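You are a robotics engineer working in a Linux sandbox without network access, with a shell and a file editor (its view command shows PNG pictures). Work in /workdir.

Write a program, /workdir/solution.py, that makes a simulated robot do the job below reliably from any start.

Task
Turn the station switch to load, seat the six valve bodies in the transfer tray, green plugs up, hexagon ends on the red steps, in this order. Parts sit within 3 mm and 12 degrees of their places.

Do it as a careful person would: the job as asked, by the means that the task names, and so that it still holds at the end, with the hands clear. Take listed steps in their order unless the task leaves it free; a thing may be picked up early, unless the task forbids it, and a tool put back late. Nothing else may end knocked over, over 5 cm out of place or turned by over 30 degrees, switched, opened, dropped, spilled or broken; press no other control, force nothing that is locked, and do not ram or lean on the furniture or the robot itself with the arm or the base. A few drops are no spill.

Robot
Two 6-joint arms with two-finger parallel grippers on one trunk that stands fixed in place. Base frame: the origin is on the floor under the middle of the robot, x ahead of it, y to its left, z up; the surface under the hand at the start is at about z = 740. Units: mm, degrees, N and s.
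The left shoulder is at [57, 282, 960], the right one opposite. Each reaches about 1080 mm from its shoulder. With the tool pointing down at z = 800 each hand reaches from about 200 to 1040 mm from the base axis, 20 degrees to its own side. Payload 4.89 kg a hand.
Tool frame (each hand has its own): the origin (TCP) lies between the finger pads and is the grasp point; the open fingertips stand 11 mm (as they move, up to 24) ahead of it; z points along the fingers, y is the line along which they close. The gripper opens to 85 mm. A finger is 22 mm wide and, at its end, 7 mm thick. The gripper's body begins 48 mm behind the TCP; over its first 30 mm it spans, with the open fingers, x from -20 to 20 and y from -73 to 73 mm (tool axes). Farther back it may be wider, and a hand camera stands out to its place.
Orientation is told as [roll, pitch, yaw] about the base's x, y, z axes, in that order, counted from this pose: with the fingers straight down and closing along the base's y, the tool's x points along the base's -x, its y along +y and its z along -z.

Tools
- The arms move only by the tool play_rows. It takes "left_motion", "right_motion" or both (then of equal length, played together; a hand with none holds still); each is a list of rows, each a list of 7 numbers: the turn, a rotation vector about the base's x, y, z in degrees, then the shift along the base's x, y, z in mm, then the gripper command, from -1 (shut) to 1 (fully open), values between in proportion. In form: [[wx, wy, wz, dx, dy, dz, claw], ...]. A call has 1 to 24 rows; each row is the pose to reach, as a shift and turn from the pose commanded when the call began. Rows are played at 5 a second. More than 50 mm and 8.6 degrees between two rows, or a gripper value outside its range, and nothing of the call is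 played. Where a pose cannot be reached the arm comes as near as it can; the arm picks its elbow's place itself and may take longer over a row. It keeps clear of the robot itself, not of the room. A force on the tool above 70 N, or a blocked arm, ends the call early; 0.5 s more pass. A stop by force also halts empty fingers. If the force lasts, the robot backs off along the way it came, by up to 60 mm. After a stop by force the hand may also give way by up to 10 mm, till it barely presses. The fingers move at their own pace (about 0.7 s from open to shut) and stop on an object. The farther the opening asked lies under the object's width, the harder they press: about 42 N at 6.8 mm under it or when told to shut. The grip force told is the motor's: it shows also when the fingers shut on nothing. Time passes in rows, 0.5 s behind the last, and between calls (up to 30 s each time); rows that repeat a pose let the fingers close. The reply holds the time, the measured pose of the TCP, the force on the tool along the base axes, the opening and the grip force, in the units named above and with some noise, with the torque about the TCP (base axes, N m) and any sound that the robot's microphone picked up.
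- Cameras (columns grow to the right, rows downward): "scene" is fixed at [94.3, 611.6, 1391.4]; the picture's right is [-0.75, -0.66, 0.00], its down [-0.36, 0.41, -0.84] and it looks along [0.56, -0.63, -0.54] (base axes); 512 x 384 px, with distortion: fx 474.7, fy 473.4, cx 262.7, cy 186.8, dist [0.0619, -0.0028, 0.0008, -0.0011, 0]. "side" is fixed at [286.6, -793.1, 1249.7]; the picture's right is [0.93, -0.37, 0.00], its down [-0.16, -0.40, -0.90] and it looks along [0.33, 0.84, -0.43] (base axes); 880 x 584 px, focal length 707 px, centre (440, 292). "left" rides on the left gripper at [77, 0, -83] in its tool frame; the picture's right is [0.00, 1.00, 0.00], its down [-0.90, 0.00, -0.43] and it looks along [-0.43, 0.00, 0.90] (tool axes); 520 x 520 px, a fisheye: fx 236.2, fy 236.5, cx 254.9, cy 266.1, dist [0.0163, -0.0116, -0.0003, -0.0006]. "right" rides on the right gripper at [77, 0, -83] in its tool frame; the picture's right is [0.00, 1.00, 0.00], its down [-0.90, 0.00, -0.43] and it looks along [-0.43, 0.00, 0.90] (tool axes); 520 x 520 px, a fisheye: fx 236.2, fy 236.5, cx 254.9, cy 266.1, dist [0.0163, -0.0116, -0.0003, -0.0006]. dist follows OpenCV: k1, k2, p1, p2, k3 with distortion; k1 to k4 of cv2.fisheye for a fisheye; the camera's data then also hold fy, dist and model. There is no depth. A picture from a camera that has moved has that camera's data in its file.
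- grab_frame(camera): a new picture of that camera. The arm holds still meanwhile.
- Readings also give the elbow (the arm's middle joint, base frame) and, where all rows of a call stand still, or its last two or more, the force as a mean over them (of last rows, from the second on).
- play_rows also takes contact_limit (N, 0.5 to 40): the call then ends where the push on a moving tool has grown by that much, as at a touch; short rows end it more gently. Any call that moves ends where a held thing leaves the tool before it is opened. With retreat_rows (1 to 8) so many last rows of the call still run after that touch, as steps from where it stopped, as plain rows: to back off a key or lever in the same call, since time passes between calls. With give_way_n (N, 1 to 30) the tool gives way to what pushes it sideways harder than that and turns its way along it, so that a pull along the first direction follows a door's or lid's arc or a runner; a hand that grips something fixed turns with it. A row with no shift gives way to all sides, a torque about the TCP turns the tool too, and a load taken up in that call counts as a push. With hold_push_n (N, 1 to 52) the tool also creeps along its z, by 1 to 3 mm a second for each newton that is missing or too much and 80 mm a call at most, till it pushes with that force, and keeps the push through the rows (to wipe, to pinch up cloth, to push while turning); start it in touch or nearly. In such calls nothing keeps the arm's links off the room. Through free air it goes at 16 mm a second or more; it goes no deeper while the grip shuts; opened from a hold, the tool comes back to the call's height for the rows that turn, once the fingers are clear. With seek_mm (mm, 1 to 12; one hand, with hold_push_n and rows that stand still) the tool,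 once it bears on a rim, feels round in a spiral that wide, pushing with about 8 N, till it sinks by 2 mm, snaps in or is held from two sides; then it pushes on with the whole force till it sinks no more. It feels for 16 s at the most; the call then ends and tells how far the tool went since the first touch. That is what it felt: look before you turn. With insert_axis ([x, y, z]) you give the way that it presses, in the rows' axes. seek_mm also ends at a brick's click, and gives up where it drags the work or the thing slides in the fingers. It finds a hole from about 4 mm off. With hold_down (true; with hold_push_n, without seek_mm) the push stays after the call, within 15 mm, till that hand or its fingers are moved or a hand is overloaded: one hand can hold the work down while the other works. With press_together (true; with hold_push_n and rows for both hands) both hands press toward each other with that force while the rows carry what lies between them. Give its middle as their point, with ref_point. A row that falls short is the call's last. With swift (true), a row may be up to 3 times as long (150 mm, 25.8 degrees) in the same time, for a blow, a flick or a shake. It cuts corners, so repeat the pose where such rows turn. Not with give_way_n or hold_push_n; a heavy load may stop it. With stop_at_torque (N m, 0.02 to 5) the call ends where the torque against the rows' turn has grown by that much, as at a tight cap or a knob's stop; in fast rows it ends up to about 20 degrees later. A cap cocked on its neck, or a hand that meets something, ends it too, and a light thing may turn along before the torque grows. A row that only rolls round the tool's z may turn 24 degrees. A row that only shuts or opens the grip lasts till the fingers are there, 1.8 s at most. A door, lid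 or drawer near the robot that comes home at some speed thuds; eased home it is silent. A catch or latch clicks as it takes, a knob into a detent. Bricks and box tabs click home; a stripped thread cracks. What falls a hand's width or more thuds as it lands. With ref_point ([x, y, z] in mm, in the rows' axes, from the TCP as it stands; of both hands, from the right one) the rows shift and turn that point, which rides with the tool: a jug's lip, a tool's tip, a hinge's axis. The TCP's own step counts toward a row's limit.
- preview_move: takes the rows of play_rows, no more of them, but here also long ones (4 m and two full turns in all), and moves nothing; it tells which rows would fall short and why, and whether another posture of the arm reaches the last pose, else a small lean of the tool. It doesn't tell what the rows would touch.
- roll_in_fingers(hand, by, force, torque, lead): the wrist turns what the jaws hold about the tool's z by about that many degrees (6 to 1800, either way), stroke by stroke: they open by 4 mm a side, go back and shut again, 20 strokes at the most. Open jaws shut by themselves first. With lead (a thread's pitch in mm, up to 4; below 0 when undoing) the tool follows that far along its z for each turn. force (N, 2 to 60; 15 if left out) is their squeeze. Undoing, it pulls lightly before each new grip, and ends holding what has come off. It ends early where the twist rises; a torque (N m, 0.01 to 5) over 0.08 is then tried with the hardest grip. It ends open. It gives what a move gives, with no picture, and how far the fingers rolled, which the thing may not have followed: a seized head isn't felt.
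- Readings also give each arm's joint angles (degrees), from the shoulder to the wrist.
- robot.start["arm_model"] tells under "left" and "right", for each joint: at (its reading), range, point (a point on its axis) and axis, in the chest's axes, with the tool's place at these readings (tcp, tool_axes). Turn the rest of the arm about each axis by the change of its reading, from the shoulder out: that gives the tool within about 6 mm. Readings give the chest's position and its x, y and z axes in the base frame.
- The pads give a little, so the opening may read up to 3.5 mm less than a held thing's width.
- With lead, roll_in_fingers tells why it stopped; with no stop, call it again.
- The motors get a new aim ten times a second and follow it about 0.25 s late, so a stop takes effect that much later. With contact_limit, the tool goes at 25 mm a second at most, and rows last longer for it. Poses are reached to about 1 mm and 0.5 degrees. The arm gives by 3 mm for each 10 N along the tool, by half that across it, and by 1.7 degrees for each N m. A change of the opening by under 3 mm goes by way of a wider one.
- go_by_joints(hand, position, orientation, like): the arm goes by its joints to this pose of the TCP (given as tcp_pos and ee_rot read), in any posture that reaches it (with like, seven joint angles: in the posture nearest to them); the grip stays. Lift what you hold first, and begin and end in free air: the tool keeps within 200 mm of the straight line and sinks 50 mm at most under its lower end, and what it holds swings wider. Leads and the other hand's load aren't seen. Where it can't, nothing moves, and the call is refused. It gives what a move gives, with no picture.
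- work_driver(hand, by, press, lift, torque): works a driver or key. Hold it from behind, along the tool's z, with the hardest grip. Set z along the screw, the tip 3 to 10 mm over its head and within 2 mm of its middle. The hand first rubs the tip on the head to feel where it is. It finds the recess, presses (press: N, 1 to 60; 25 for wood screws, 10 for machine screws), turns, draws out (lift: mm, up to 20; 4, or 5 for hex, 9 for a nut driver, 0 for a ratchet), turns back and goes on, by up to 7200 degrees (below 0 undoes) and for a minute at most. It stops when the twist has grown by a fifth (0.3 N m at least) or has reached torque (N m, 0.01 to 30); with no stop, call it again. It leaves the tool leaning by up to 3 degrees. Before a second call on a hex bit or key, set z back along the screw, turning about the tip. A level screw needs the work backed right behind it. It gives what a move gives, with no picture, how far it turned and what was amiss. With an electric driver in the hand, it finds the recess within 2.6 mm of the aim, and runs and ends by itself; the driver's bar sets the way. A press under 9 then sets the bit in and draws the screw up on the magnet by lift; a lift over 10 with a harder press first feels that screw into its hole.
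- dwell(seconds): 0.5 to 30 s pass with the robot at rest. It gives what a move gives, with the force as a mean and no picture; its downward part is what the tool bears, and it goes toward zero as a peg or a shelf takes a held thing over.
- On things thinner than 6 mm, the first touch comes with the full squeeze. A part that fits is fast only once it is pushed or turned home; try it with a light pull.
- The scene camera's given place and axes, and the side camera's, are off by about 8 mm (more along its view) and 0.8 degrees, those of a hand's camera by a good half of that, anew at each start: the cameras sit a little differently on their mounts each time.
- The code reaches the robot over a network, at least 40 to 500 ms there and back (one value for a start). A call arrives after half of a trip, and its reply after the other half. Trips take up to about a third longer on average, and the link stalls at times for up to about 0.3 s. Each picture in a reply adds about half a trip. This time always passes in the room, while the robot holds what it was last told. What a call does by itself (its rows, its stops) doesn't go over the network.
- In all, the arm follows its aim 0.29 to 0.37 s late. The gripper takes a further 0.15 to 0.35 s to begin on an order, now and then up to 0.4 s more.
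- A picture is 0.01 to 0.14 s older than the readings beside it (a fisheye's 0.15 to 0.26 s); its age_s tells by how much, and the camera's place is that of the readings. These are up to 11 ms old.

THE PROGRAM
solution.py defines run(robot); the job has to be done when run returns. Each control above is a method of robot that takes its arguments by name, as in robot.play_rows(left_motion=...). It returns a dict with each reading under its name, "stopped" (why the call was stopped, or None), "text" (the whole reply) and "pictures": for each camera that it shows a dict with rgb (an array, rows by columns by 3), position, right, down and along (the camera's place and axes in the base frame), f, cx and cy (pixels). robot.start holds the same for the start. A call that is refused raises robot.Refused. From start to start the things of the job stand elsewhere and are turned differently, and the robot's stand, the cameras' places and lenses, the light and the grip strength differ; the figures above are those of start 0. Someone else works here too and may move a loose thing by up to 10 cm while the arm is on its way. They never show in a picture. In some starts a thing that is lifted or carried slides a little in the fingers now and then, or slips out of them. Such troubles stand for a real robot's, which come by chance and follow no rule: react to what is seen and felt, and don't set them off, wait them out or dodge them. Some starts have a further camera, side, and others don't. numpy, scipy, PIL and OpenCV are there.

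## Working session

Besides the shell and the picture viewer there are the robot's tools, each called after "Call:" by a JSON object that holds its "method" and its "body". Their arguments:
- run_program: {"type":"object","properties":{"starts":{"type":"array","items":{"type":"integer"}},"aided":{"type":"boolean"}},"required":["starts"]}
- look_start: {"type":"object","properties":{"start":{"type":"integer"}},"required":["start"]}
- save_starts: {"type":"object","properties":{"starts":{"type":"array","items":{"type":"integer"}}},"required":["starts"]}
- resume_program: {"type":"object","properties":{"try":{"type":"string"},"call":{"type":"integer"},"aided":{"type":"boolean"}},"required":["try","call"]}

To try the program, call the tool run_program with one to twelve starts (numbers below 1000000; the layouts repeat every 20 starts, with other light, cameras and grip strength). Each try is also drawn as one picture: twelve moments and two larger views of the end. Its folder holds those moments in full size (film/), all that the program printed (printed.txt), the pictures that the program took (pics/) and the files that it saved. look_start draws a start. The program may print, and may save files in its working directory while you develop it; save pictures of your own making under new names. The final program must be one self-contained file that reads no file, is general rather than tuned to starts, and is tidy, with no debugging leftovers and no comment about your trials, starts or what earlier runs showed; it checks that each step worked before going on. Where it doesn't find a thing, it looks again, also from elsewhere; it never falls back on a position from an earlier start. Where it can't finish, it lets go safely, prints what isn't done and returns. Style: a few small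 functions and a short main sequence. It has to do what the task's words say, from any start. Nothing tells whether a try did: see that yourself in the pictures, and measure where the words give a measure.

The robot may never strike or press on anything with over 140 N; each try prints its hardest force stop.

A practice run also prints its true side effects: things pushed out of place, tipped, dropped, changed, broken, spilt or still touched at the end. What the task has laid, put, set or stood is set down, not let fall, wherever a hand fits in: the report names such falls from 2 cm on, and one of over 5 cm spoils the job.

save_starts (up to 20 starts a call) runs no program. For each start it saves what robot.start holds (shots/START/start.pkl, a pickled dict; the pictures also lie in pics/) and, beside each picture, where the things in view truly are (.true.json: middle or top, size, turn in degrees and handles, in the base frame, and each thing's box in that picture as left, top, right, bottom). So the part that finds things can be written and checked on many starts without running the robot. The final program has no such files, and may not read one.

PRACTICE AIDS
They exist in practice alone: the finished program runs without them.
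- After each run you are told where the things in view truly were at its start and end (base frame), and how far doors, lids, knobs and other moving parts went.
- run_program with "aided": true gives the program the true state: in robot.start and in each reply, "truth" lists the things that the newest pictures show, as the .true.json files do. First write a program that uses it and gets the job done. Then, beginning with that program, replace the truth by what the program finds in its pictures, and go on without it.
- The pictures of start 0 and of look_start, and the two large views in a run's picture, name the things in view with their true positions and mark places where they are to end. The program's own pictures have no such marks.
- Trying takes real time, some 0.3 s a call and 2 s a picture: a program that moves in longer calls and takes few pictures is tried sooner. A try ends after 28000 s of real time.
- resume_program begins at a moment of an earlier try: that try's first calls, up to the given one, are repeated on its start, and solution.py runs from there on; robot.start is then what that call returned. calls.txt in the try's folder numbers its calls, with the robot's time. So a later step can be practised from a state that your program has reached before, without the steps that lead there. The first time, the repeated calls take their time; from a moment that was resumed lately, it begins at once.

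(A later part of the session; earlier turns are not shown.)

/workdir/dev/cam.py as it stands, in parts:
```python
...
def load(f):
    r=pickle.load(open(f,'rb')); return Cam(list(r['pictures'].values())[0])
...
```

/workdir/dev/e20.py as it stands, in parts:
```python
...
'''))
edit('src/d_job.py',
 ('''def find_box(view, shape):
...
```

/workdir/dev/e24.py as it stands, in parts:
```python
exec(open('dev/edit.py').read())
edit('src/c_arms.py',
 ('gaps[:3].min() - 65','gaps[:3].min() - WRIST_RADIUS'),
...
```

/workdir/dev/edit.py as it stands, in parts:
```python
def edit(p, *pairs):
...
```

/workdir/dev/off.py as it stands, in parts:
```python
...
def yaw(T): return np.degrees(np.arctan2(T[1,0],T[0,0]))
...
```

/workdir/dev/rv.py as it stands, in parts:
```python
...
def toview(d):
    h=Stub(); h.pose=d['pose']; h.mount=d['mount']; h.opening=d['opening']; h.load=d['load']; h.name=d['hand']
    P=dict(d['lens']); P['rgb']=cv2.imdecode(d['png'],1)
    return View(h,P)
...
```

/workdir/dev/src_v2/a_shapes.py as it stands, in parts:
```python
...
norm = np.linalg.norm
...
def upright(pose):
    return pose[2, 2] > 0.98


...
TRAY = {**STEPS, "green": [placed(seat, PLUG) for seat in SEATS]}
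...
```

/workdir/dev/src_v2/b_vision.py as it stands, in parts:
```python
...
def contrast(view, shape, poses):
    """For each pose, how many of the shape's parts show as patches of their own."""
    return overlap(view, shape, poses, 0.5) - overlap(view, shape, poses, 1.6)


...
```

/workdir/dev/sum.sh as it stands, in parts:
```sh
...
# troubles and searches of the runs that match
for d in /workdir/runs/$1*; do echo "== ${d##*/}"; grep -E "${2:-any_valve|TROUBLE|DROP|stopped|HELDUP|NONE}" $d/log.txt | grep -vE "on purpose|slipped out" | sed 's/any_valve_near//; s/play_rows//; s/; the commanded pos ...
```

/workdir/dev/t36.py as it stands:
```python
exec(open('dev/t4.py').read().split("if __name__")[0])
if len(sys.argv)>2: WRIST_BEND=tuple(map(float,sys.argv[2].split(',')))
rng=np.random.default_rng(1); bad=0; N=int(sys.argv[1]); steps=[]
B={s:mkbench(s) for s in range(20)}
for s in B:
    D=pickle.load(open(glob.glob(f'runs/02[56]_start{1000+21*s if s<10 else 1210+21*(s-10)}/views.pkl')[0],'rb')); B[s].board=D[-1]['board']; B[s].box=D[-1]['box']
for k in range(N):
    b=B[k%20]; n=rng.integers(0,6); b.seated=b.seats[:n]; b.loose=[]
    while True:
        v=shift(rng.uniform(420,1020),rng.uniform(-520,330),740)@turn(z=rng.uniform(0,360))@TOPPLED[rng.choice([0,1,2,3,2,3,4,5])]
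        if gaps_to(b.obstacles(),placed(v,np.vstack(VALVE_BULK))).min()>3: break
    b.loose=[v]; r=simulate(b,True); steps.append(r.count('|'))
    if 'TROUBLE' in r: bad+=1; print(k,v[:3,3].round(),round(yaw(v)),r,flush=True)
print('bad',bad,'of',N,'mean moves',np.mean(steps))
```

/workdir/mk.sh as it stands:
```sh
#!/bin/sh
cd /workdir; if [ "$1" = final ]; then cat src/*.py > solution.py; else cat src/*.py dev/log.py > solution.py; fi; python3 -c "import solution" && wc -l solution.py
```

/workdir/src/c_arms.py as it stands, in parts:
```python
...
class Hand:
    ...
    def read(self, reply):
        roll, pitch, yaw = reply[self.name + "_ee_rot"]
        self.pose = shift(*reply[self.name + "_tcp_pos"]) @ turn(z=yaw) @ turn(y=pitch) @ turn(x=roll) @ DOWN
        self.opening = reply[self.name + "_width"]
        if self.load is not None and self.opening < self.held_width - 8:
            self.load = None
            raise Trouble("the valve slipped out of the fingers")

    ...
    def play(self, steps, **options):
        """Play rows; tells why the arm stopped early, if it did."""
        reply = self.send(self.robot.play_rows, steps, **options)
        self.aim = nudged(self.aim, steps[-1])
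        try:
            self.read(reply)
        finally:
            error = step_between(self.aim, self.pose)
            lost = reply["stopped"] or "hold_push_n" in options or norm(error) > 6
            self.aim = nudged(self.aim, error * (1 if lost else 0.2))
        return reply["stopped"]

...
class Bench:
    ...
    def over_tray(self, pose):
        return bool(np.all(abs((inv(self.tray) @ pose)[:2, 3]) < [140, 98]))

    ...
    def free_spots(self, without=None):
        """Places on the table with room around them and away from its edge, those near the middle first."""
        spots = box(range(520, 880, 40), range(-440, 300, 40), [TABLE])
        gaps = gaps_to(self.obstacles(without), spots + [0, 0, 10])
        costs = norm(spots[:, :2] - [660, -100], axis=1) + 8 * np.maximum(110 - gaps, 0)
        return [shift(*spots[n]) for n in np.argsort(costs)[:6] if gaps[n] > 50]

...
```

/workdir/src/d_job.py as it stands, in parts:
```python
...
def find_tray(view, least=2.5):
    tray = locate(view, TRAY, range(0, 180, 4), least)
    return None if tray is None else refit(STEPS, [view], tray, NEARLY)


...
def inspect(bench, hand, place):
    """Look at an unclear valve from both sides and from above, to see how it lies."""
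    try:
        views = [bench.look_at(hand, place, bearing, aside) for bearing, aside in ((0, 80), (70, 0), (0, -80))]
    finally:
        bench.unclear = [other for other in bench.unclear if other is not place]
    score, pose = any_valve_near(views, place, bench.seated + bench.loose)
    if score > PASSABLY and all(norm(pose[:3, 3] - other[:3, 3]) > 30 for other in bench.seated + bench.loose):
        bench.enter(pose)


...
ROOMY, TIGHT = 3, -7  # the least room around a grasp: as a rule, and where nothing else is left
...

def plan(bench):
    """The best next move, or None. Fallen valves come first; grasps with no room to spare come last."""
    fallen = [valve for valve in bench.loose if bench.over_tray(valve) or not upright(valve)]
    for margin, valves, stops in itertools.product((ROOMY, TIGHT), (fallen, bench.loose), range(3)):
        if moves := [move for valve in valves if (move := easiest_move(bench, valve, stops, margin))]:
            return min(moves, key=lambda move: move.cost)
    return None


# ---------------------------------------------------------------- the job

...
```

Call:
{"method": "run_program", "body": {"starts": [61145,62003,62027,62049,62070,62092,62116,62139], "aided": true}}

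```text
start 61145: the program ran to its end; ended at 851 s after 572 calls; force stops 0; side effects: none; picture: runs/034_start61145/film.png
truly, at the start (base frame, mm): station switch middle [738.0, 385.0, 806.0], turned to -40.0 degrees (shut -40.0, open 40.0); transfer tray middle [663.0, 143.0, 751.0], turned 135.0 degrees; plugged valve body middle [576.0, -74.0, 769.0], turned -35.0 degrees; plugged valve body middle [760.0, -229.0, 769.0], turned 16.0 degrees; plugged valve body middle [627.0, -236.0, 769.0], turned 132.0 degrees; plugged valve body middle [839.0, -359.0, 769.0], turned 49.0 degrees; plugged valve body middle [885.0, 6.0, 769.0], turned 81.0 degrees; plugged valve body middle [862.0, -118.0, 769.0], turned -45.0 degrees
truly, at the end (base frame, mm): station switch middle [738.0, 385.0, 806.0], turned to 40.0 degrees (shut -40.0, open 40.0); transfer tray middle [663.0, 143.0, 751.0], turned 135.0 degrees; plugged valve body middle [638.0, 117.0, 779.0], turned 46.0 degrees; plugged valve body middle [583.0, 170.0, 779.0], turned 46.0 degrees; plugged valve body middle [635.0, 222.0, 779.0], turned -134.0 degrees; plugged valve body middle [689.0, 169.0, 779.0], turned -134.0 degrees; plugged valve body middle [692.0, 63.0, 779.0], turned 45.0 degrees; plugged valve body middle [743.0, 117.0, 779.0], turned -135.0 degrees
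truly, parts that move: station switch turns from -40 (shut) to 40 (open) degrees: -40 at the start, -40 to 40 on the way, 40 at the end
The switch is at LOAD.
Looking again: dropped on purpose
Looking again: dropped on purpose
Looking again: dropped on purpose
Looking again: dropped on purpose
Looking again: dropped on purpose
All six valves are seated.

start 62003: the program ran to its end; ended at 493 s after 328 calls; force stops 0; side effects: none; picture: runs/034_start62003/film.png
truly, at the start (base frame, mm): station switch middle [788.0, 285.0, 806.0], turned to -40.0 degrees (shut -40.0, open 40.0); transfer tray middle [694.0, 48.0, 751.0], turned 7.0 degrees; plugged valve body middle [700.0, -402.0, 769.0], turned 0.0 degrees; plugged valve body middle [802.0, -134.0, 769.0], turned -81.0 degrees; plugged valve body middle [690.0, -288.0, 769.0], turned -63.0 degrees; plugged valve body middle [906.0, -345.0, 769.0], turned 151.0 degrees; plugged valve body middle [694.0, -190.0, 769.0], turned -136.0 degrees; plugged valve body middle [905.0, -181.0, 769.0], turned -161.0 degrees
truly, at the end (base frame, mm): station switch middle [788.0, 285.0, 806.0], turned to 40.0 degrees (shut -40.0, open 40.0); transfer tray middle [694.0, 48.0, 751.0], turned 7.0 degrees; plugged valve body middle [614.0, 76.0, 779.0], turned -84.0 degrees; plugged valve body middle [698.0, 11.0, 779.0], turned 97.0 degrees; plugged valve body middle [691.0, 84.0, 779.0], turned -83.0 degrees; plugged valve body middle [775.0, 20.0, 779.0], turned 96.0 degrees; plugged valve body middle [765.0, 93.0, 779.0], turned -83.0 degrees; plugged valve body middle [623.0, 3.0, 779.0], turned 97.0 degrees
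truly, parts that move: station switch turns from -40 (shut) to 40 (open) degrees: -40 at the start, -40 to 40 on the way, 40 at the end
The switch is at LOAD.
Looking again: dropped on purpose
Trying again: the valve cannot be put where it was meant to go
All six valves are seated.

start 62027: the program ran to its end; ended at 611 s after 482 calls; force stops 0; side effects: none; picture: runs/034_start62027/film.png
truly, at the start (base frame, mm): station switch middle [688.0, 285.0, 806.0], turned to -40.0 degrees (shut -40.0, open 40.0); transfer tray middle [548.0, -3.0, 751.0], turned -10.0 degrees; plugged valve body middle [824.0, -441.0, 769.0], turned 129.0 degrees; plugged valve body middle [530.0, -161.0, 769.0], turned -129.0 degrees; plugged valve body middle [599.0, -268.0, 769.0], turned 4.0 degrees; plugged valve body middle [889.0, -345.0, 769.0], turned 175.0 degrees; plugged valve body middle [797.0, -107.0, 769.0], turned 132.0 degrees; plugged valve body middle [801.0, -253.0, 769.0], turned 107.0 degrees
truly, at the end (base frame, mm): station switch middle [688.0, 285.0, 806.0], turned to 40.0 degrees (shut -40.0, open 40.0); transfer tray middle [548.0, -3.0, 751.0], turned -10.0 degrees; plugged valve body middle [554.0, 33.0, 779.0], turned -100.0 degrees; plugged valve body middle [630.0, 20.0, 779.0], turned -100.0 degrees; plugged valve body middle [617.0, -52.0, 779.0], turned 80.0 degrees; plugged valve body middle [480.0, 47.0, 779.0], turned -100.0 degrees; plugged valve body middle [467.0, -26.0, 779.0], turned 80.0 degrees; plugged valve body middle [541.0, -39.0, 779.0], turned 80.0 degrees
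truly, parts that move: station switch turns from -40 (shut) to 40 (open) degrees: -40 at the start, -40 to 40 on the way, 40 at the end
The switch is at LOAD.
Looking again: dropped on purpose
Looking again: dropped on purpose
Looking again: dropped on purpose
Looking again: dropped on purpose
Looking again: dropped on purpose
All six valves are seated.

start 62049: the program ran to its end; ended at 1030 s after 606 calls; force stops 0; side effects: none; picture: runs/034_start62049/film.png
truly, at the start (base frame, mm): station switch middle [688.0, 285.0, 806.0], turned to -40.0 degrees (shut -40.0, open 40.0); transfer tray middle [703.0, 57.0, 751.0], turned 169.0 degrees; plugged valve body middle [598.0, -236.0, 769.0], turned 41.0 degrees; plugged valve body middle [508.0, 28.0, 769.0], turned 14.0 degrees; plugged valve body middle [843.0, -255.0, 769.0], turned 104.0 degrees; plugged valve body middle [790.0, -166.0, 769.0], turned -155.0 degrees; plugged valve body middle [463.0, -110.0, 769.0], turned 90.0 degrees; plugged valve body middle [883.0, -345.0, 769.0], turned 6.0 degrees
truly, at the end (base frame, mm): station switch middle [688.0, 285.0, 806.0], turned to 40.0 degrees (shut -40.0, open 40.0); transfer tray middle [703.0, 57.0, 751.0], turned 169.0 degrees; plugged valve body middle [710.0, 93.0, 779.0], turned -101.0 degrees; plugged valve body middle [771.0, 7.0, 779.0], turned 79.0 degrees; plugged valve body middle [696.0, 21.0, 779.0], turned 79.0 degrees; plugged valve body middle [785.0, 78.0, 779.0], turned -101.0 degrees; plugged valve body middle [636.0, 107.0, 779.0], turned -101.0 degrees; plugged valve body middle [622.0, 35.0, 779.0], turned 79.0 degrees
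truly, parts that move: station switch turns from -40 (shut) to 40 (open) degrees: -40 at the start, -40 to 40 on the way, 40 at the end
The switch is at LOAD.
Looking again: slipped out
Looking again: dropped on purpose
Looking again: dropped on purpose
Looking again: dropped on purpose
Looking again: dropped on purpose
Looking again: the valve slipped out of the fingers
All six valves are seated.

start 62070: the program ran to its end; ended at 901 s after 713 calls; force stops 0; side effects: none; picture: runs/034_start62070/film.png
truly, at the start (base frame, mm): station switch middle [788.0, 235.0, 806.0], turned to -40.0 degrees (shut -40.0, open 40.0); transfer tray middle [699.0, 21.0, 751.0], turned 149.0 degrees; plugged valve body middle [927.0, -324.0, 769.0], turned -10.0 degrees; plugged valve body middle [702.0, -178.0, 769.0], turned -18.0 degrees; plugged valve body middle [800.0, -457.0, 769.0], turned -151.0 degrees; plugged valve body middle [863.0, -196.0, 769.0], turned 80.0 degrees; plugged valve body middle [717.0, -339.0, 769.0], turned -116.0 degrees; plugged valve body middle [933.0, -17.0, 769.0], turned -145.0 degrees
truly, at the end (base frame, mm): station switch middle [788.0, 235.0, 806.0], turned to 40.0 degrees (shut -40.0, open 40.0); transfer tray middle [699.0, 21.0, 751.0], turned 149.0 degrees; plugged valve body middle [680.0, -10.0, 779.0], turned 60.0 degrees; plugged valve body middle [783.0, 14.0, 779.0], turned -121.0 degrees; plugged valve body middle [718.0, 52.0, 779.0], turned -121.0 degrees; plugged valve body middle [615.0, 28.0, 779.0], turned 59.0 degrees; plugged valve body middle [652.0, 91.0, 779.0], turned -121.0 degrees; plugged valve body middle [745.0, -48.0, 779.0], turned 59.0 degrees
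truly, parts that move: station switch turns from -40 (shut) to 40 (open) degrees: -40 at the start, -40 to 40 on the way, 40 at the end
The switch is at LOAD.
Looking again: dropped on purpose
Looking again: dropped on purpose
Trying again: the valve cannot be put where it was meant to go
Looking again: dropped on purpose
Looking again: things do not lie as they did
Looking again: dropped on purpose
Looking again: dropped on purpose
All six valves are seated.

start 62092: the program ran to its end; ended at 924 s after 585 calls; force stops 0; side effects: none; picture: runs/034_start62092/film.png
truly, at the start (base frame, mm): station switch middle [688.0, 235.0, 806.0], turned to -40.0 degrees (shut -40.0, open 40.0); transfer tray middle [646.0, 29.0, 751.0], turned 174.0 degrees; plugged valve body middle [529.0, -233.0, 769.0], turned -42.0 degrees; plugged valve body middle [502.0, -390.0, 769.0], turned -82.0 degrees; plugged valve body middle [816.0, -421.0, 769.0], turned 125.0 degrees; plugged valve body middle [464.0, -53.0, 769.0], turned -104.0 degrees; plugged valve body middle [631.0, -240.0, 769.0], turned 91.0 degrees; plugged valve body middle [596.0, -375.0, 769.0], turned -66.0 degrees; leaflet middle [940.0, -60.0, 873.0], turned -87.0 degrees
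truly, at the end (base frame, mm): station switch middle [688.0, 235.0, 806.0], turned to 40.0 degrees (shut -40.0, open 40.0); transfer tray middle [646.0, 29.0, 751.0], turned 174.0 degrees; plugged valve body middle [726.0, 57.0, 779.0], turned -96.0 degrees; plugged valve body middle [641.0, -7.0, 779.0], turned 84.0 degrees; plugged valve body middle [651.0, 65.0, 779.0], turned -96.0 degrees; plugged valve body middle [574.0, 74.0, 779.0], turned -99.0 degrees; plugged valve body middle [717.0, -15.0, 779.0], turned 84.0 degrees; plugged valve body middle [566.0, 1.0, 779.0], turned 84.0 degrees
truly, parts that move: station switch turns from -40 (shut) to 40 (open) degrees: -40 at the start, -40 to 40 on the way, 40 at the end
The switch is at LOAD.
Looking again: dropped on purpose
Looking again: dropped on purpose
Looking again: dropped on purpose
Looking again: dropped on purpose
Looking again: dropped on purpose
All six valves are seated.

start 62116: the program ran to its end; ended at 1726 s after 1303 calls; force stops 0; side effects: ld body2 on the floor; ld body5 on the floor; picture: runs/034_start62116/film.png
truly, at the start (base frame, mm): station switch middle [788.0, 285.0, 806.0], turned to -40.0 degrees (shut -40.0, open 40.0); transfer tray middle [718.0, -6.0, 751.0], turned 93.0 degrees; plugged valve body middle [556.0, -130.0, 769.0], turned -168.0 degrees; plugged valve body middle [849.0, -343.0, 769.0], turned -36.0 degrees; plugged valve body middle [556.0, -271.0, 769.0], turned -94.0 degrees; plugged valve body middle [638.0, -225.0, 769.0], turned 30.0 degrees; plugged valve body middle [723.0, -498.0, 769.0], turned -36.0 degrees; plugged valve body middle [925.0, -131.0, 769.0], turned -152.0 degrees
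truly, at the end (base frame, mm): station switch middle [788.0, 285.0, 806.0], turned to 40.0 degrees (shut -40.0, open 40.0); transfer tray middle [718.0, -7.0, 751.0], turned 93.0 degrees; plugged valve body middle [677.0, 67.0, 779.0], turned 3.0 degrees; plugged valve body middle [751.0, 70.0, 779.0], turned -177.0 degrees; plugged valve body middle [400.0, 93.0, 18.0], turned -33.0 degrees; plugged valve body middle [754.0, -4.0, 779.0], turned -177.0 degrees; plugged valve body middle [758.0, -81.0, 779.0], turned -177.0 degrees; plugged valve body middle [188.0, 126.0, 63.0], turned 125.0 degrees
truly, parts that move: station switch turns from -40 (shut) to 40 (open) degrees: -40 at the start, -40 to 40 on the way, 40 at the end
The switch is at LOAD.
Looking again: things do not lie as they did
Looking again: dropped on purpose
Looking again: the valve slipped out of the fingers
Looking again: dropped on purpose
Looking again: the valve slipped out of the fingers
Looking again: the valve slipped out of the fingers
Looking again: the valve slipped out of the fingers
Looking again: dropped on purpose
Looking again: dropped on purpose
Looking again: the valve slipped out of the fingers
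Looking again: dropped on purpose
Not done: the other valves were not found or cannot be gripped; 2 of the valves are not seated.

start 62139: the program ran to its end; ended at 1160 s after 794 calls; force stops 0; side effects: none; picture: runs/034_start62139/film.png
truly, at the start (base frame, mm): station switch middle [788.0, 285.0, 806.0], turned to -40.0 degrees (shut -40.0, open 40.0); transfer tray middle [788.0, 23.0, 751.0], turned -161.0 degrees; plugged valve body middle [740.0, -282.0, 769.0], turned -152.0 degrees; plugged valve body middle [654.0, -225.0, 769.0], turned -153.0 degrees; plugged valve body middle [840.0, -303.0, 769.0], turned -152.0 degrees; plugged valve body middle [873.0, -139.0, 769.0], turned 7.0 degrees; plugged valve body middle [771.0, -168.0, 769.0], turned 175.0 degrees; plugged valve body middle [925.0, -214.0, 769.0], turned -167.0 degrees
truly, at the end (base frame, mm): station switch middle [788.0, 285.0, 806.0], turned to 40.0 degrees (shut -40.0, open 40.0); transfer tray middle [788.0, 23.0, 751.0], turned -161.0 degrees; plugged valve body middle [704.0, 33.0, 779.0], turned -71.0 degrees; plugged valve body middle [800.0, -11.0, 779.0], turned 109.0 degrees; plugged valve body middle [848.0, 82.0, 779.0], turned -71.0 degrees; plugged valve body middle [776.0, 57.0, 779.0], turned -70.0 degrees; plugged valve body middle [872.0, 14.0, 779.0], turned 110.0 degrees; plugged valve body middle [729.0, -37.0, 779.0], turned 109.0 degrees
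truly, parts that move: station switch turns from -40 (shut) to 40 (open) degrees: -40 at the start, -40 to 40 on the way, 40 at the end
The switch is at LOAD.
Looking again: things do not lie as they did
Looking again: dropped on purpose
Looking again: dropped on purpose
Looking again: dropped on purpose
Looking again: the valve slipped out of the fingers
Looking again: dropped on purpose
Looking again: dropped on purpose
Trying again: the tray has moved
Trying again: the tray has moved
All six valves are seated.
```

```bash
cd /workdir; ./mk.sh final; grep -hE "HELDUP|PREVIEW|NOWAY" runs/034*/log.txt | cut -c1-200 | head -5; f() { sed 's/any_valve_near//; s/play_rows//; s/; the commanded pose[^[]*//; s/cpu.*//; s/ each .*//; s/^\[[0-9]*s /[/; s/  */ /g; s/stopped in row//; s/ F \[.*//; s/(right hand).*\] \[/[/; s/(right hand).*\[/[/; s/(left hand).*\[/[/; s/ err.*//; s/ t0.0//g' | cut -c1-140; }; grep -E "plan|DROP|stopped|ASIDE" runs/034_start62116/log.txt | f; echo; grep -B6 -A6 "tray has moved" runs/034_start62139/log.txt | grep -v take_stock | f
```

```text
1205 solution.py
[219s c162 p30] NOWAY right (871.1,-238.9,855.1 y-80.1 t131.5) 19.425195400785014 (627.5,-120.7,852.6 y-90.0 t118.1) -inf board (994.4,-18.4,740.0 y1.1 t0.0)
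[c79 p15] plan right valve (923.9,-130.7,761.0 y-151.6) grasp w42 x9 cost-1 tilt0 -> (758.6,-80.2,771.0 y-177.3) 
[c107 p21] plan right valve (930.7,-199.7,760.0 y-175.9 t110.0) grasp w54 x-0 cost10 tilt16 -> (520.0,0.0,761.0 y60.0 t112.0) 
[c123 p22] DROP at [583.2 -3.9 858.7]
[c146 p27] plan right valve (550.1,205.9,760.6 y35.0 t103.0) grasp w54 x-0 cost8 tilt57 -> (520.0,0.0,761.0 y0.0) 
[c159 p28]  4 [553.4, 196.6, 851.7]
[c202 p38] plan right valve (406.8,228.1,769.2 y152.9 t142.1) grasp w42 x27 cost13 tilt13 -> (520.0,0.0,767.0 y0.0 t90.0) 
[c218 p39] DROP at [543.1 17.3 886.1]
[c243 p45] plan right valve (527.7,18.1,766.8 y-141.2 t90.5) grasp w17 x8 cost8 tilt56 -> (758.7,-80.3,771.0 y-177.2) 
[c279 p52] plan right valve (493.7,61.2,760.5 y44.3 t110.1) grasp w54 x0 cost9 tilt48 -> (520.0,0.0,761.0 y60.0) 
[c292 p53]  22 [559.4, -15.0, 919.0]
[c317 p59] plan right valve (504.4,34.1,760.8 y14.4 t110.3) grasp w54 x0 cost8 tilt64 -> (520.0,0.0,761.0 y60.0) 
[c332 p60]  4 [489.4, 18.2, 853.3]
[c391 p74] plan right valve (555.9,-270.8,761.0 y-93.2) grasp w42 x9 cost-1 tilt0 -> (758.6,-80.3,771.0 y-177.3) 
[c409 p75] DROP at [ 703.9 -116.9 869.9]
[c480 p92] plan right valve (743.2,-187.2,760.7 y-100.2 t110.9) grasp w54 x0 cost7 tilt29 -> (520.0,0.0,761.0 y0.0 t112.0) 
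[c578 p112] plan right valve (519.7,1.4,760.4 y-0.9 t110.0) grasp w54 x0 cost8 tilt64 -> (520.0,0.0,761.0 y60.0) 
[c596 p113] DROP at [480. -17.7 856.5]
[c667 p130] plan right valve (509.8,125.0,760.6 y-120.0 t110.6) grasp w54 x0 cost8 tilt65 -> (520.0,0.0,761.0 y60.0) 
[c680 p131]  4 [518.3, 117.4, 851.1]
[c751 p148] plan right valve (411.5,52.2,760.5 y43.6 t109.8) grasp w54 x-0 cost8 tilt64 -> (520.0,0.0,761.0 y0.0) 
[c765 p149] DROP at [419. 43.3 851.8]
[c824 p163] plan right valve (721.0,-497.2,761.0 y-38.9) grasp w42 x9 cost-1 tilt0 -> (758.6,-80.4,771.0 y-177.3) 
[c917 p181] plan right valve (638.7,-225.0,761.0 y30.3) grasp w42 x9 cost-1 tilt0 -> (754.8,-4.6,771.0 y-177.4) 
[c1005 p198] plan right valve (846.0,-343.2,761.0 y-37.4) grasp w42 x9 cost-1 tilt0 -> (751.2,71.3,771.0 y-177.4) 
[c1093 p215] plan right valve (556.2,-130.8,761.0 y-168.4) grasp w42 x9 cost-1 tilt0 -> (677.9,67.6,771.0 y2.7) 
[c1181 p232] plan NONE 
[c1241 p246] plan NONE 
[c1301 p260] plan NONE 

[c626 p104] check_tray tray (788.1,23.3,740.0 y19.3) true [788.0, 23.0] -161.0 seated [-0.2 -0.2 0. -0.3 0.3 0. ] [ 0.2 0.3 -0.1 0.4 -0.3 -1
[c638 p107] at [783.6 52.5] score 0.81 (777.8,58.6,770.9 y-70.4 t59.5)
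[c638 p107] plan left valve (777.8,58.6,770.9 y-70.4 t59.5) grasp w17 x6 cost9 tilt25 -> (704.5,32.9,771.0 y-70.7) 
[c651 p108] pick_up width 18.2 
[c655 p109] check_grip fit [ 1.9 -0. 0.1 -0. 2.3 0. ] 0.88 w18.2 change [ 1.9 -0. 0.1 -0. 2.3 0. ] like 0.88
[c655 p109] set_down TROUBLE the tray has moved
[c661 p110] check_grip fit [ 0.1 -0. -0. 0. 0.3 -0. ] 0.83 w18.2 change [0. 0. 0. 0. 0. 0.] like 0.83
[c661 p110] set_down TROUBLE the tray has moved
[c667 p111] check_grip fit [-0.1 0. 0.2 0. 0.3 0. ] 0.90 w18.2 change [0. 0. 0. 0. 0. 0.] like 0.90
[c672 p112] check_grip fit [-0. 0. 0.1 0. 0.3 0. ] 0.91 w18.2 change [0. 0. 0. 0. 0. 0.] like 0.91
[c675 p112] press (760.0,-199.2,762.3 y0.1 t0.1) w 18.2
[c677 p112] set_down tray (788.4,23.6,740.0 y19.5) true [788.0, 23.0] -161.0 
```

```bash
cd /workdir && python3 - <<'EOF'
import sys; sys.path.insert(0,'dev')
from edit import edit
edit('src/d_job.py',
 (('def plan(bench):','        if moves :='),'''def plan(bench):
    """The best next move, or None.

    Strays in the tray come first, stops on the table wait until it is clear, grasps with no room to spare come last.
    """
    strays = [valve for valve in bench.loose if bench.over_tray(valve)]
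    fallen = [valve for valve in bench.loose if not upright(valve)]
    order = (strays, 0), (strays, 1), (strays, 2), (fallen, 0), (bench.loose, 0), (bench.loose, 1), (bench.loose, 2)
    for margin, (valves, stops) in itertools.product((ROOMY, TIGHT), order):
'''))
edit('src/c_arms.py',
 ("costs = norm(spots[:, :2] - [660, -100], axis=1) + 8 * np.maximum(110 - gaps, 0)",
  "costs = norm((spots[:, :2] - [700, -140]) * [2, 1], axis=1) + 8 * np.maximum(110 - gaps, 0)"))
EOF
./mk.sh final; awk 'length>120' src/*.py; cat > dev/t38.py <<'EOF'
exec(open('dev/rv.py').read())
D=pickle.load(open('runs/034_start62139/views.pkl','rb'))
for n in (108,109):
    d=D[n]; v=toview(d); T=D[107]['tray']; t=find_tray(v,-9)
    print(n,'known contrast',contrast(v,TRAY,T[None]),'found',None if t is None else (t[:2,3],yaw(t),contrast(v,TRAY,t[None])),'known',T[:2,3],yaw(T))
EOF
python3 dev/t38.py; python3 dev/t21.py 034_start62139:107,108,109; (timeout 500 python3 dev/t36.py 320 > /tmp/b.txt & python3 dev/t4.py | grep -c TROUBLE; wait); cat /tmp/b.txt
```

```text
1210 solution.py
108 known contrast [1.83] found (array([669.76, -90.43]), np.float64(24.856711854951577), array([2.])) known [788.08  23.31] 19.258074414230325
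109 known contrast [5.83] found (array([788.41,  23.57]), np.float64(19.49393139317707), array([5.83])) known [788.08  23.31] 19.258074414230325
0
12 [852. 190. 761.] 101  TROUBLE no plan 0s
46 [927. 278. 761.] 8  |l54/14 r2 T TROUBLE there is no clear way for the hand 0s
77 [988. 297. 761.] -127  TROUBLE no plan 0s
166 [951. 329. 767.] -17  |l42/0 r27 T TROUBLE there is no clear way for the hand 1s
185 [1010. -192.  761.] -41  TROUBLE no plan 0s
230 [964. 220. 761.] -127  TROUBLE no plan 0s
bad 6 of 320 mean moves 1.909375
```

View /workdir/m.png

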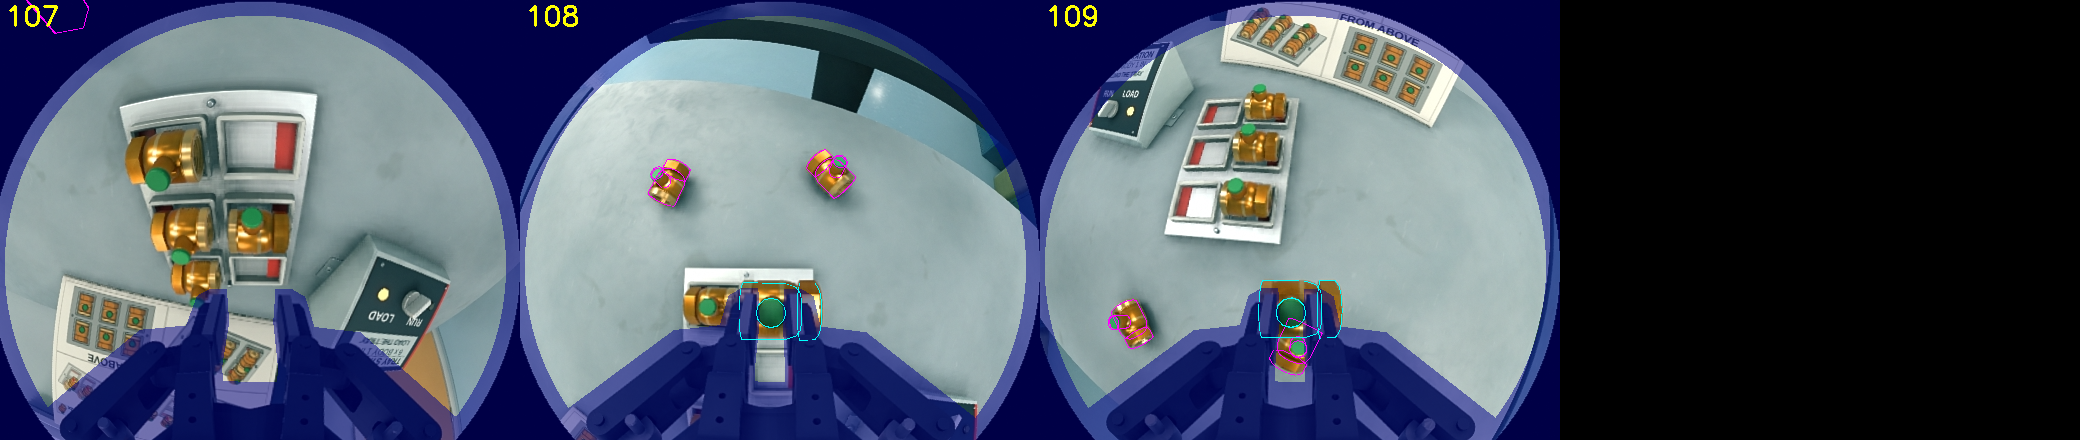

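```bash
cd /workdir; ls; wc -l src/*.py solution.py; cat mk.sh; cat src/d_job.py
```

```text
dev
m.png
m2.png
m_scene0.png
m_scene1.png
m_side0.png
m_side1.png
mk.sh
pics
runs
shots
solution.py
src
start0
summ.py
z1.png
z2.png
   160 src/a_shapes.py
   345 src/b_vision.py
   257 src/c_arms.py
   448 src/d_job.py
  1210 solution.py
  2420 total
#!/bin/sh
cd /workdir; if [ "$1" = final ]; then cat src/*.py > solution.py; else cat src/*.py dev/log.py > solution.py; fi; python3 -c "import solution" && wc -l solution.py
# ---------------------------------------------------------------- finding things

def find_tray(view, least=2.5):
    tray = locate(view, TRAY, range(0, 180, 4), least)
    return None if tray is None else refit(STEPS, [view], tray, NEARLY)


def find_box(view):
    return locate(view, BOX, range(-30, 31, 3), 1.45)


def find_board(view):
    return locate(view, BOARD, range(-30, 31, 3), 5.5)


def find_station(bench, hand):
    """Find the tray, the switch box and the instruction board; returns the pictures."""
    views = []
    for view in bench.overviews(hand):
        views.append(view)
        sightings = find_tray(view, 3.5), find_box(view), find_board(view)
        known = [old if new is None else new for old, new in zip((bench.tray, bench.box, bench.board), sightings)]
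        bench.tray, bench.box, bench.board = known
        if all(pose is not None for pose in known):
            return views
    raise Trouble("the tray, the switch box or the instruction board was not found")


def tray_view(bench, hand, bearing=0, aside=0):
    """A close picture of the tray, which is searched for if it is gone from its place."""
    for _ in range(3):
        view = bench.look_at(hand, bench.tray, bearing, aside)
        tray = find_tray(view)
        if tray is None:
            tray = next((tray for tray in map(find_tray, bench.overviews(hand)) if tray is not None), bench.tray)
        elif apart(tray, bench.tray) < 30:
            bench.tray = min(tray, tray @ turn(z=180), key=lambda pose: norm(step_between(bench.tray, pose)))
            return view
        bench.tray = tray
    raise Trouble("the tray was not found")


def calibrate(bench, hand):
    """Find how the camera really sits on the hand: so that the tray stands in one place in four pictures."""
    def misses(step):
        hand.mount = given @ nudged(np.eye(4), step[6:])
        return [match(nudged(bench.tray, step[:6])) for match in matchers]

    given, matchers = hand.mount, []
    for bearing, aside in ((100, 0), (0, 70), (0, -70), (-100, 0)):
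        view = tray_view(bench, hand, bearing, aside)
        matchers.append(matcher(STEPS, [view], bench.tray, 2))
    best = solve(lambda step: np.concatenate(misses(step)), np.r_[ON_TABLE, ON_MOUNT], 15)
    if not all(np.median(abs(miss)) < 0.6 for miss in misses(best)):
        hand.mount = given
        raise Trouble("the pictures of the tray do not agree")
    bench.tray = nudged(bench.tray, best[:6])


def seen_again(view, valve):
    """The valve's pose as far as this picture tells more about it, or None if it no longer lies so."""
    if not view.commands(valve):
        return valve
    if view.range_to(valve) > 240:
        return valve if view.shows("brass", placed(valve, 0.5 * BARREL)).mean() > 0.5 else None
    score, pose = fit_valve([view], valve)
    if upright(pose) and not shows_plug(view, pose):
        return None
    return pose if score > CLEARLY or (score > PASSABLY and alike(pose, valve, 4, 6)) else None


def take_stock(bench, view):
    """Bring the lists of valves up to date with a picture; an unclear valve stays so until it is inspected."""
    if (board := find_board(view)) is not None and apart(board, bench.board) > 25:
        bench.board = board
    bench.loose = [pose for valve in bench.loose if (pose := seen_again(view, valve)) is not None]
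    doubted, bench.unclear = bench.unclear, [place for place in bench.unclear if not view.commands(place)]
    blanked = view.covered(bench.board, BOARD_PRINT, 2) | view.covered(bench.box, [LOAD_LAMP], 6)
    blanked |= view.covered_by_valves(bench.seated + bench.loose, 2)
    if view.hand.load is not None:
        blanked |= view.covered_by_valves([view.tool @ view.hand.load], 25)
    for score, pose in find_valves(view, blanked):
        if all(apart(pose, other) > 25 for other in bench.valves):
            plain = score > CLEARLY and not bench.over_tray(pose) and all(apart(pose, place) > 35 for place in doubted)
            (bench.loose if plain else bench.unclear).append(pose)


def inspect(bench, hand, place):
    """Look at an unclear valve from both sides and from above, to see how it lies."""
    try:
        views = [bench.look_at(hand, place, bearing, aside) for bearing, aside in ((0, 80), (70, 0), (0, -80))]
    finally:
        bench.unclear = [other for other in bench.unclear if other is not place]
    score, pose = any_valve_near(views, place, bench.seated + bench.loose)
    if score > PASSABLY and all(norm(pose[:3, 3] - other[:3, 3]) > 30 for other in bench.seated + bench.loose):
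        bench.enter(pose)


def check_tray(bench, hand):
    """See which valves sit properly in the tray."""
    views = [tray_view(bench, hand, 0, aside) for aside in (-70, 70)]
    bench.tray = refit(TRAY, views, bench.tray, ON_TABLE)
    bench.seated, bench.loose = [], [valve for valve in bench.loose if not bench.over_tray(valve)]
    plugged = [seat for seat in bench.seats if all(shows_plug(view, seat) for view in views)]
    least = WELL if len(plugged) == len(SEATS) else PASSABLY  # a stray valve may hide part of a seated one
    for seat in plugged:
        score, pose = fit_valve(views, seat, ANYHOW)
        if score > least and alike(pose, seat, 6, 15):
            bench.enter(pose)
    for view in views:
        take_stock(bench, view)


def survey(bench, hand):
    """Check the tray, then look over the table until it is known how each valve lies."""
    check_tray(bench, hand)
    overviews = itertools.chain(*map(bench.overviews, bench.hands))
    while len(bench.seated) < len(SEATS):
        if bench.unclear:
            inspect(bench, bench.left if bench.unclear[0][1, 3] > 200 else bench.right, bench.unclear[0])
        elif len(bench.valves) < len(SEATS) and (view := next(overviews, None)):
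            take_stock(bench, view)
        else:
            break


# ---------------------------------------------------------------- planning

Move = namedtuple("Move", "cost hand valve grasp target")

LIFT = 85
ROOMY, TIGHT = 3, -7  # the least room around a grasp: as a rule, and where nothing else is left


def grasps_at(frame, width, effort, leans):
    """Grasps that shut along the frame's y, both ways round; a lean is a pitch and how deep the fingertips go."""
    for (pitch, depth), flip in itertools.product(leans, (0, 180)):
        pose = frame @ turn(y=pitch) @ turn(z=flip) @ DOWN @ shift(z=depth - fingertip(width))
        yield Grasp(effort + (90 - abs(90 - abs(pitch))) / 12 - depth / 8, width, pose)


def both_ways(*leans):
    return sorted({(sign * pitch, depth) for pitch, depth in leans for sign in (1, -1)})


def all_grasps():
    """By the barrel, by the end faces, by the stem, and at any roll by the hexagon or the round end."""
    yield from grasps_at(shift(x=9), 42, 0, both_ways((0, 7.5), (14, 5), (28, 2.8), (20, 9), (33, 9), (45, 9), (90, 9)))
    for pitch in (0, 18, 35, 46, 50, 62, 76, 90, 112, 126, 140, 160):
        yield from grasps_at(turn(z=90), 54, 4, both_ways((pitch, 7)))
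    for spin in range(0, 180, 45):
        yield from grasps_at(shift(6.1, 0, 33) @ turn(z=spin), 17, 6, both_ways((0, 9.5), (35, 5)))
    for roll in range(0, 180, 30):
        hexagon, mouth, width = shift(x=-17) @ turn(x=roll), shift(x=26) @ turn(x=roll), 38 if roll % 60 else 43
        yield from grasps_at(hexagon, width, 10, [(0, 7), (-25, 4), (-45, 4), (-90, 6), (-135, 4), (-155, 4), (180, 7)])
        yield from grasps_at(mouth, 42, 12, [(0, 7), (25, 6), (45, 5), (90, 9), (135, 5), (155, 6), (180, 7)])


GRASPS = list(all_grasps())


def raised(tool, height=LIFT):
    """The tool drawn upwards along the faces of its pads, so that open fingers pass a valve even if it lies aslant."""
    across = tool[:3, 1]
    return shift(*height * unit([0, 0, 1] - across[2] * across)) @ tool


def working_room(hand, valve, grasp, obstacles):
    """The gap around a hand that comes down to a valve at this pose and opens or shuts."""
    tool = valve @ grasp.pose
    if tool[2, 2] > -0.4 or abs(tool[2, 1]) > 0.4:
        return -np.inf
    parts = fingers(grasp.width) + fingers(opened(grasp.width))
    room = hand.room(tool, parts, obstacles)
    return room if room < TIGHT or hand.room(raised(tool), parts, obstacles) > 8 else -np.inf


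def resting_places(spots, attitudes):
    return [spot @ turn(z=yaw) @ attitude for attitude in attitudes for spot in spots for yaw in range(0, 360, 30)]


def nearest_rests(valve):
    """The two ways of lying on the table that differ least from how this valve lies."""
    return sorted([UPRIGHT] + TOPPLED, key=lambda attitude: -attitude[2, :3] @ valve[2, :3])[:2]


def easiest_move(bench, valve, stops, margin):
    """The first move of this valve on a way to a seat with so many stops on the table, or None.

    The last stop stands it upright; the one before only gets it out into the open.
    """
    obstacles, seats, spots = bench.obstacles(valve), bench.open_seats(valve), bench.free_spots(valve)
    dead_ends = set()

    def search(start, stops, margin):
        places = (seats, resting_places(spots, [UPRIGHT]), resting_places(spots[:2], nearest_rests(start)))[stops]
        picks = []
        for hand, grasp in itertools.product(bench.hands, GRASPS):
            room = working_room(hand, start, grasp, obstacles)
            if room > margin and (missed := sum(alike(start @ grasp.pose, miss, 12, 12) for miss in bench.misses)) < 3:
                picks.append((grasp.effort + max(10 - room, 0) / 2 + (hand is bench.left) + 3 * missed, hand, grasp))
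        for (cost, hand, grasp), place in itertools.product(sorted(picks, key=lambda pick: pick[0]), places):
            if place.tobytes() not in dead_ends and working_room(hand, place, grasp, obstacles) > ROOMY:
                if not stops or search(place, stops - 1, ROOMY):
                    return Move(cost, hand, start, grasp, place)
                dead_ends.add(place.tobytes())
        return None

    return search(valve, stops, margin)


def plan(bench):
    """The best next move, or None.

    Strays in the tray come first, stops on the table wait until it is clear, grasps with no room to spare come last.
    """
    strays = [valve for valve in bench.loose if bench.over_tray(valve)]
    fallen = [valve for valve in bench.loose if not upright(valve)]
    order = (strays, 0), (strays, 1), (strays, 2), (fallen, 0), (bench.loose, 0), (bench.loose, 1), (bench.loose, 2)
    for margin, (valves, stops) in itertools.product((ROOMY, TIGHT), order):
        if moves := [move for valve in valves if (move := easiest_move(bench, valve, stops, margin))]:
            return min(moves, key=lambda move: move.cost)
    return None


# ---------------------------------------------------------------- the job

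def box_view(bench, hand):
    hand.grip(85)
    bench.travel(hand, bench.box @ FACE @ shift(x=-50, z=-130))
    return hand.look()


def measure_box(bench, hand):
    """Measure the switch box from close by; it is searched for if it is not where it seemed to be."""
    sightings = (box for box in map(find_box, bench.overviews(hand)) if box is not None)
    while (box := find_box(box_view(bench, hand))) is None:
        bench.box = next(sightings, None)
        if bench.box is None:
            raise Trouble("the switch box was not found")
    bench.box = box


def turn_switch(bench, hand):
    """Turn the knob, and see that the LOAD lamp is lit and the RUN lamp is dark."""
    knob = bench.box @ FACE @ shift(z=-35) @ turn(z=RUN_ANGLE)
    hand.grip(55)
    bench.travel(hand, knob @ shift(z=-90))
    hand.settle(knob @ shift(z=-40))
    if not hand.feel(knob):
        hand.grip(4)
        if hand.opening > 6:
            angles = np.linspace(5, LOAD_ANGLE - RUN_ANGLE, 16)
            hand.play([step_between(hand.pose, hand.pose @ turn(z=angle)) for angle in angles])
        hand.grip(55)
    hand.slide(knob @ shift(z=-90))
    view = box_view(bench, hand)
    if stands_out(view, "bright", RUN_LAMP, bench.box) or not stands_out(view, "bright", LOAD_LAMP, bench.box):
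        raise Trouble("the switch is not at LOAD")


def pick_up(bench, hand, expected, grasp):
    """Look again from just above, come down by feel, grip, check the width, and lift."""
    room = working_room(hand, expected, grasp, bench.obstacles(expected))
    bench.misses.append(expected @ grasp.pose)
    hand.grip(opened(grasp.width))
    bench.travel(hand, raised(expected @ grasp.pose))
    take_stock(bench, hand.look())
    valve = next((valve for valve in bench.loose if alike(valve, expected, 15, 20)), None)
    if valve is None or working_room(hand, valve, grasp, bench.obstacles(valve)) < min(room, ROOMY) - 2:
        raise Trouble("things do not lie as they did")
    tool = valve @ grasp.pose
    hand.settle(raised(tool, 70))
    if hand.feel(raised(tool, 8)) or hand.feel(tool, 3):
        raise Trouble("something is in the way of the fingers")
    hand.grip(0)
    bench.loose = [other for other in bench.loose if other is not valve]
    if abs(hand.opening - grasp.width) > 3:
        hand.grip(opened(grasp.width))
        raise Trouble("the fingers did not close on the valve as they should")
    along_pads = step_between(inv(grasp.pose), inv(hand.pose) @ valve) * [1, 0, 1, 0, 1, 0]
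    hand.load, hand.held_width = nudged(inv(grasp.pose), along_pads), grasp.width
    bench.misses.pop()
    hand.slide(raised(tool))


def check_grip(hand, view):
    """See whether the valve has slid in the fingers, and where to."""
    def seen(x, z, pitch):
        return fit_valve([view], hand.pose @ shift(x, 0, z) @ turn(y=pitch) @ hand.load, IN_GRIP, hand.pose)

    valve = seen(0, 0, 0)
    if valve.score < 0.66:
        slid = best_of(itertools.starmap(seen, itertools.product((0, -9, 9, -18, 18), (0, 7), (0, -25, 25))))
        valve = slid if slid.score > valve.score + 0.05 else valve
    if valve.score > max(0.55, likeness(view, hand.pose @ hand.load) + 0.17):
        hand.load = inv(hand.pose) @ valve.pose


def find_seat(bench, view, seat):
    """Where this seat is in a new picture. A tray that shows only in part can seem to lie one pocket further on."""
    tray = find_tray(view, 1.5)
    if tray is not None:
        one_pocket_off = [tray @ shift(x) for x in (-SPACING, SPACING)]
        bench.tray = next((pose for pose in one_pocket_off if apart(pose, bench.tray) < 5), tray)
        for place in bench.seats:
            if alike(place, seat, 15, 10):
                return place
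    raise Trouble("the tray has moved")


def tool_at(bench, hand, target):
    """The tool's pose that puts the held valve at the target."""
    if working_room(hand, target, hand.grasp, bench.obstacles()) < 0:
        raise Trouble("the valve cannot be put where it was meant to go")
    return target @ inv(hand.load)


def lower_onto(bench, hand, target):
    """Lower the valve until it rests at the target; where it stops short, try a little to either end."""
    for along in (0, -1.3, 1.3, -2.6, 2.6):
        check_grip(hand, hand.look())
        hand.settle(shift(z=17) @ tool_at(bench, hand, target @ shift(x=along)))
        hand.press()
        miss = step_between(target, hand.pose @ hand.load)
        if abs(miss[:2] @ target[:2, 1]) < 1.3 and abs(miss[2]) < 4.5:
            return
    raise Trouble("the valve does not come to rest at its place")


def set_down(bench, hand, target):
    """Carry the valve to a seat or a place on the table, lower it until it rests there, and let go."""
    over = raised(tool_at(bench, hand, target))
    before = shift(*(-45 * unit(over[:3, 0] * [1, 1, 0]))) @ over
    bench.travel(hand, before if hand.travel_room(before, bench.obstacles()) > 10 else over)
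    view = hand.look()
    check_grip(hand, view)
    if bench.over_tray(target):
        target = find_seat(bench, view, target)
    else:
        take_stock(bench, view)
    tool = tool_at(bench, hand, target)
    hand.settle(raised(tool))
    if hand.feel(shift(z=22) @ tool):
        raise Trouble("something is in the way of the valve")
    lower_onto(bench, hand, target)
    hand.release()
    if upright(target):
        bench.enter(target)
    else:
        bench.unclear.append(target)
    hand.slide(raised(hand.pose))


def deliver(bench, hand, target):
    """Set the held valve down; where that fails, try any open seat, and after that a free place on the table."""
    for attempt in range(3):
        try:
            return set_down(bench, hand, target)
        except Trouble as trouble:
            if hand.load is None:
                raise
            print("Trying again:", trouble)
            hand.back_off()
        obstacles = bench.obstacles()
        places = bench.open_seats() if attempt == 0 else []
        places += resting_places(bench.free_spots(), [UPRIGHT] + LEANING + nearest_rests(hand.pose @ hand.load))
        target = next((place for place in places if working_room(hand, place, hand.grasp, obstacles) > 1), target)
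    raise Trouble("the valve could not be set down as planned")


def put_aside(bench, hand):
    """Lower the valve, however it is held, onto a free place, or else where the hand is, to be looked at anew."""
    places, obstacles = resting_places(bench.free_spots(), [shift(z=150) @ DOWN]), bench.obstacles()
    with contextlib.suppress(Trouble):
        bench.travel(hand, next((over for over in places if hand.travel_room(over, obstacles) > 10), hand.aim))
    if hand.load is not None:
        below = shift(*hand.pose[:2, 3], TABLE)
        hand.feel(shift(z=15) @ below)
        hand.release()
        bench.unclear.append(below @ UPRIGHT)
        hand.back_off()


def free_hands(bench):
    for hand in bench.hands:
        hand.back_off()
        if hand.load is not None:
            put_aside(bench, hand)


def load_tray(bench):
    """Move one valve after another until a look at the tray shows all of them seated."""
    hand, fruitless = bench.right, 0
    for _ in range(50):
        try:
            free_hands(bench)
            survey(bench, hand)
            if len(bench.seated) == len(SEATS):
                return
            if move := plan(bench):
                hand = move.hand
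                pick_up(bench, hand, move.valve, move.grasp)
                deliver(bench, hand, move.target)
            else:
                bench.loose, bench.misses, fruitless = [], [], fruitless + 1
        except Trouble as trouble:
            print("Looking again:", trouble)
        if fruitless == 3:
            raise Trouble("the other valves were not found or cannot be gripped")
    raise Trouble("too many attempts failed")


def persist(step, bench, hand):
    """Give a step three tries."""
    for _ in range(2):
        try:
            return step(bench, hand)
        except Trouble as trouble:
            print("Trying again:", trouble)
            hand.back_off()
    return step(bench, hand)


def leave(bench):
    """Put down whatever is held, and move both hands out of the way."""
    with contextlib.suppress(Trouble):
        free_hands(bench)
    for hand in bench.hands:
        with contextlib.suppress(Trouble):
            bench.park(hand)


def run(robot):
    bench = Bench(robot)
    try:
        views = persist(find_station, bench, bench.left)
        persist(calibrate, bench, bench.left)
        bench.board = fit(BOARD, views, bench.board)
        persist(measure_box, bench, bench.left)
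        persist(turn_switch, bench, bench.left)
        print("The switch is at LOAD.")
        persist(calibrate, bench, bench.right)
        load_tray(bench)
        print("All six valves are seated.")
    except Trouble as trouble:
        print(f"Not done: {trouble}; {len(SEATS) - len(bench.seated)} of the valves are not seated.")
    leave(bench)
```

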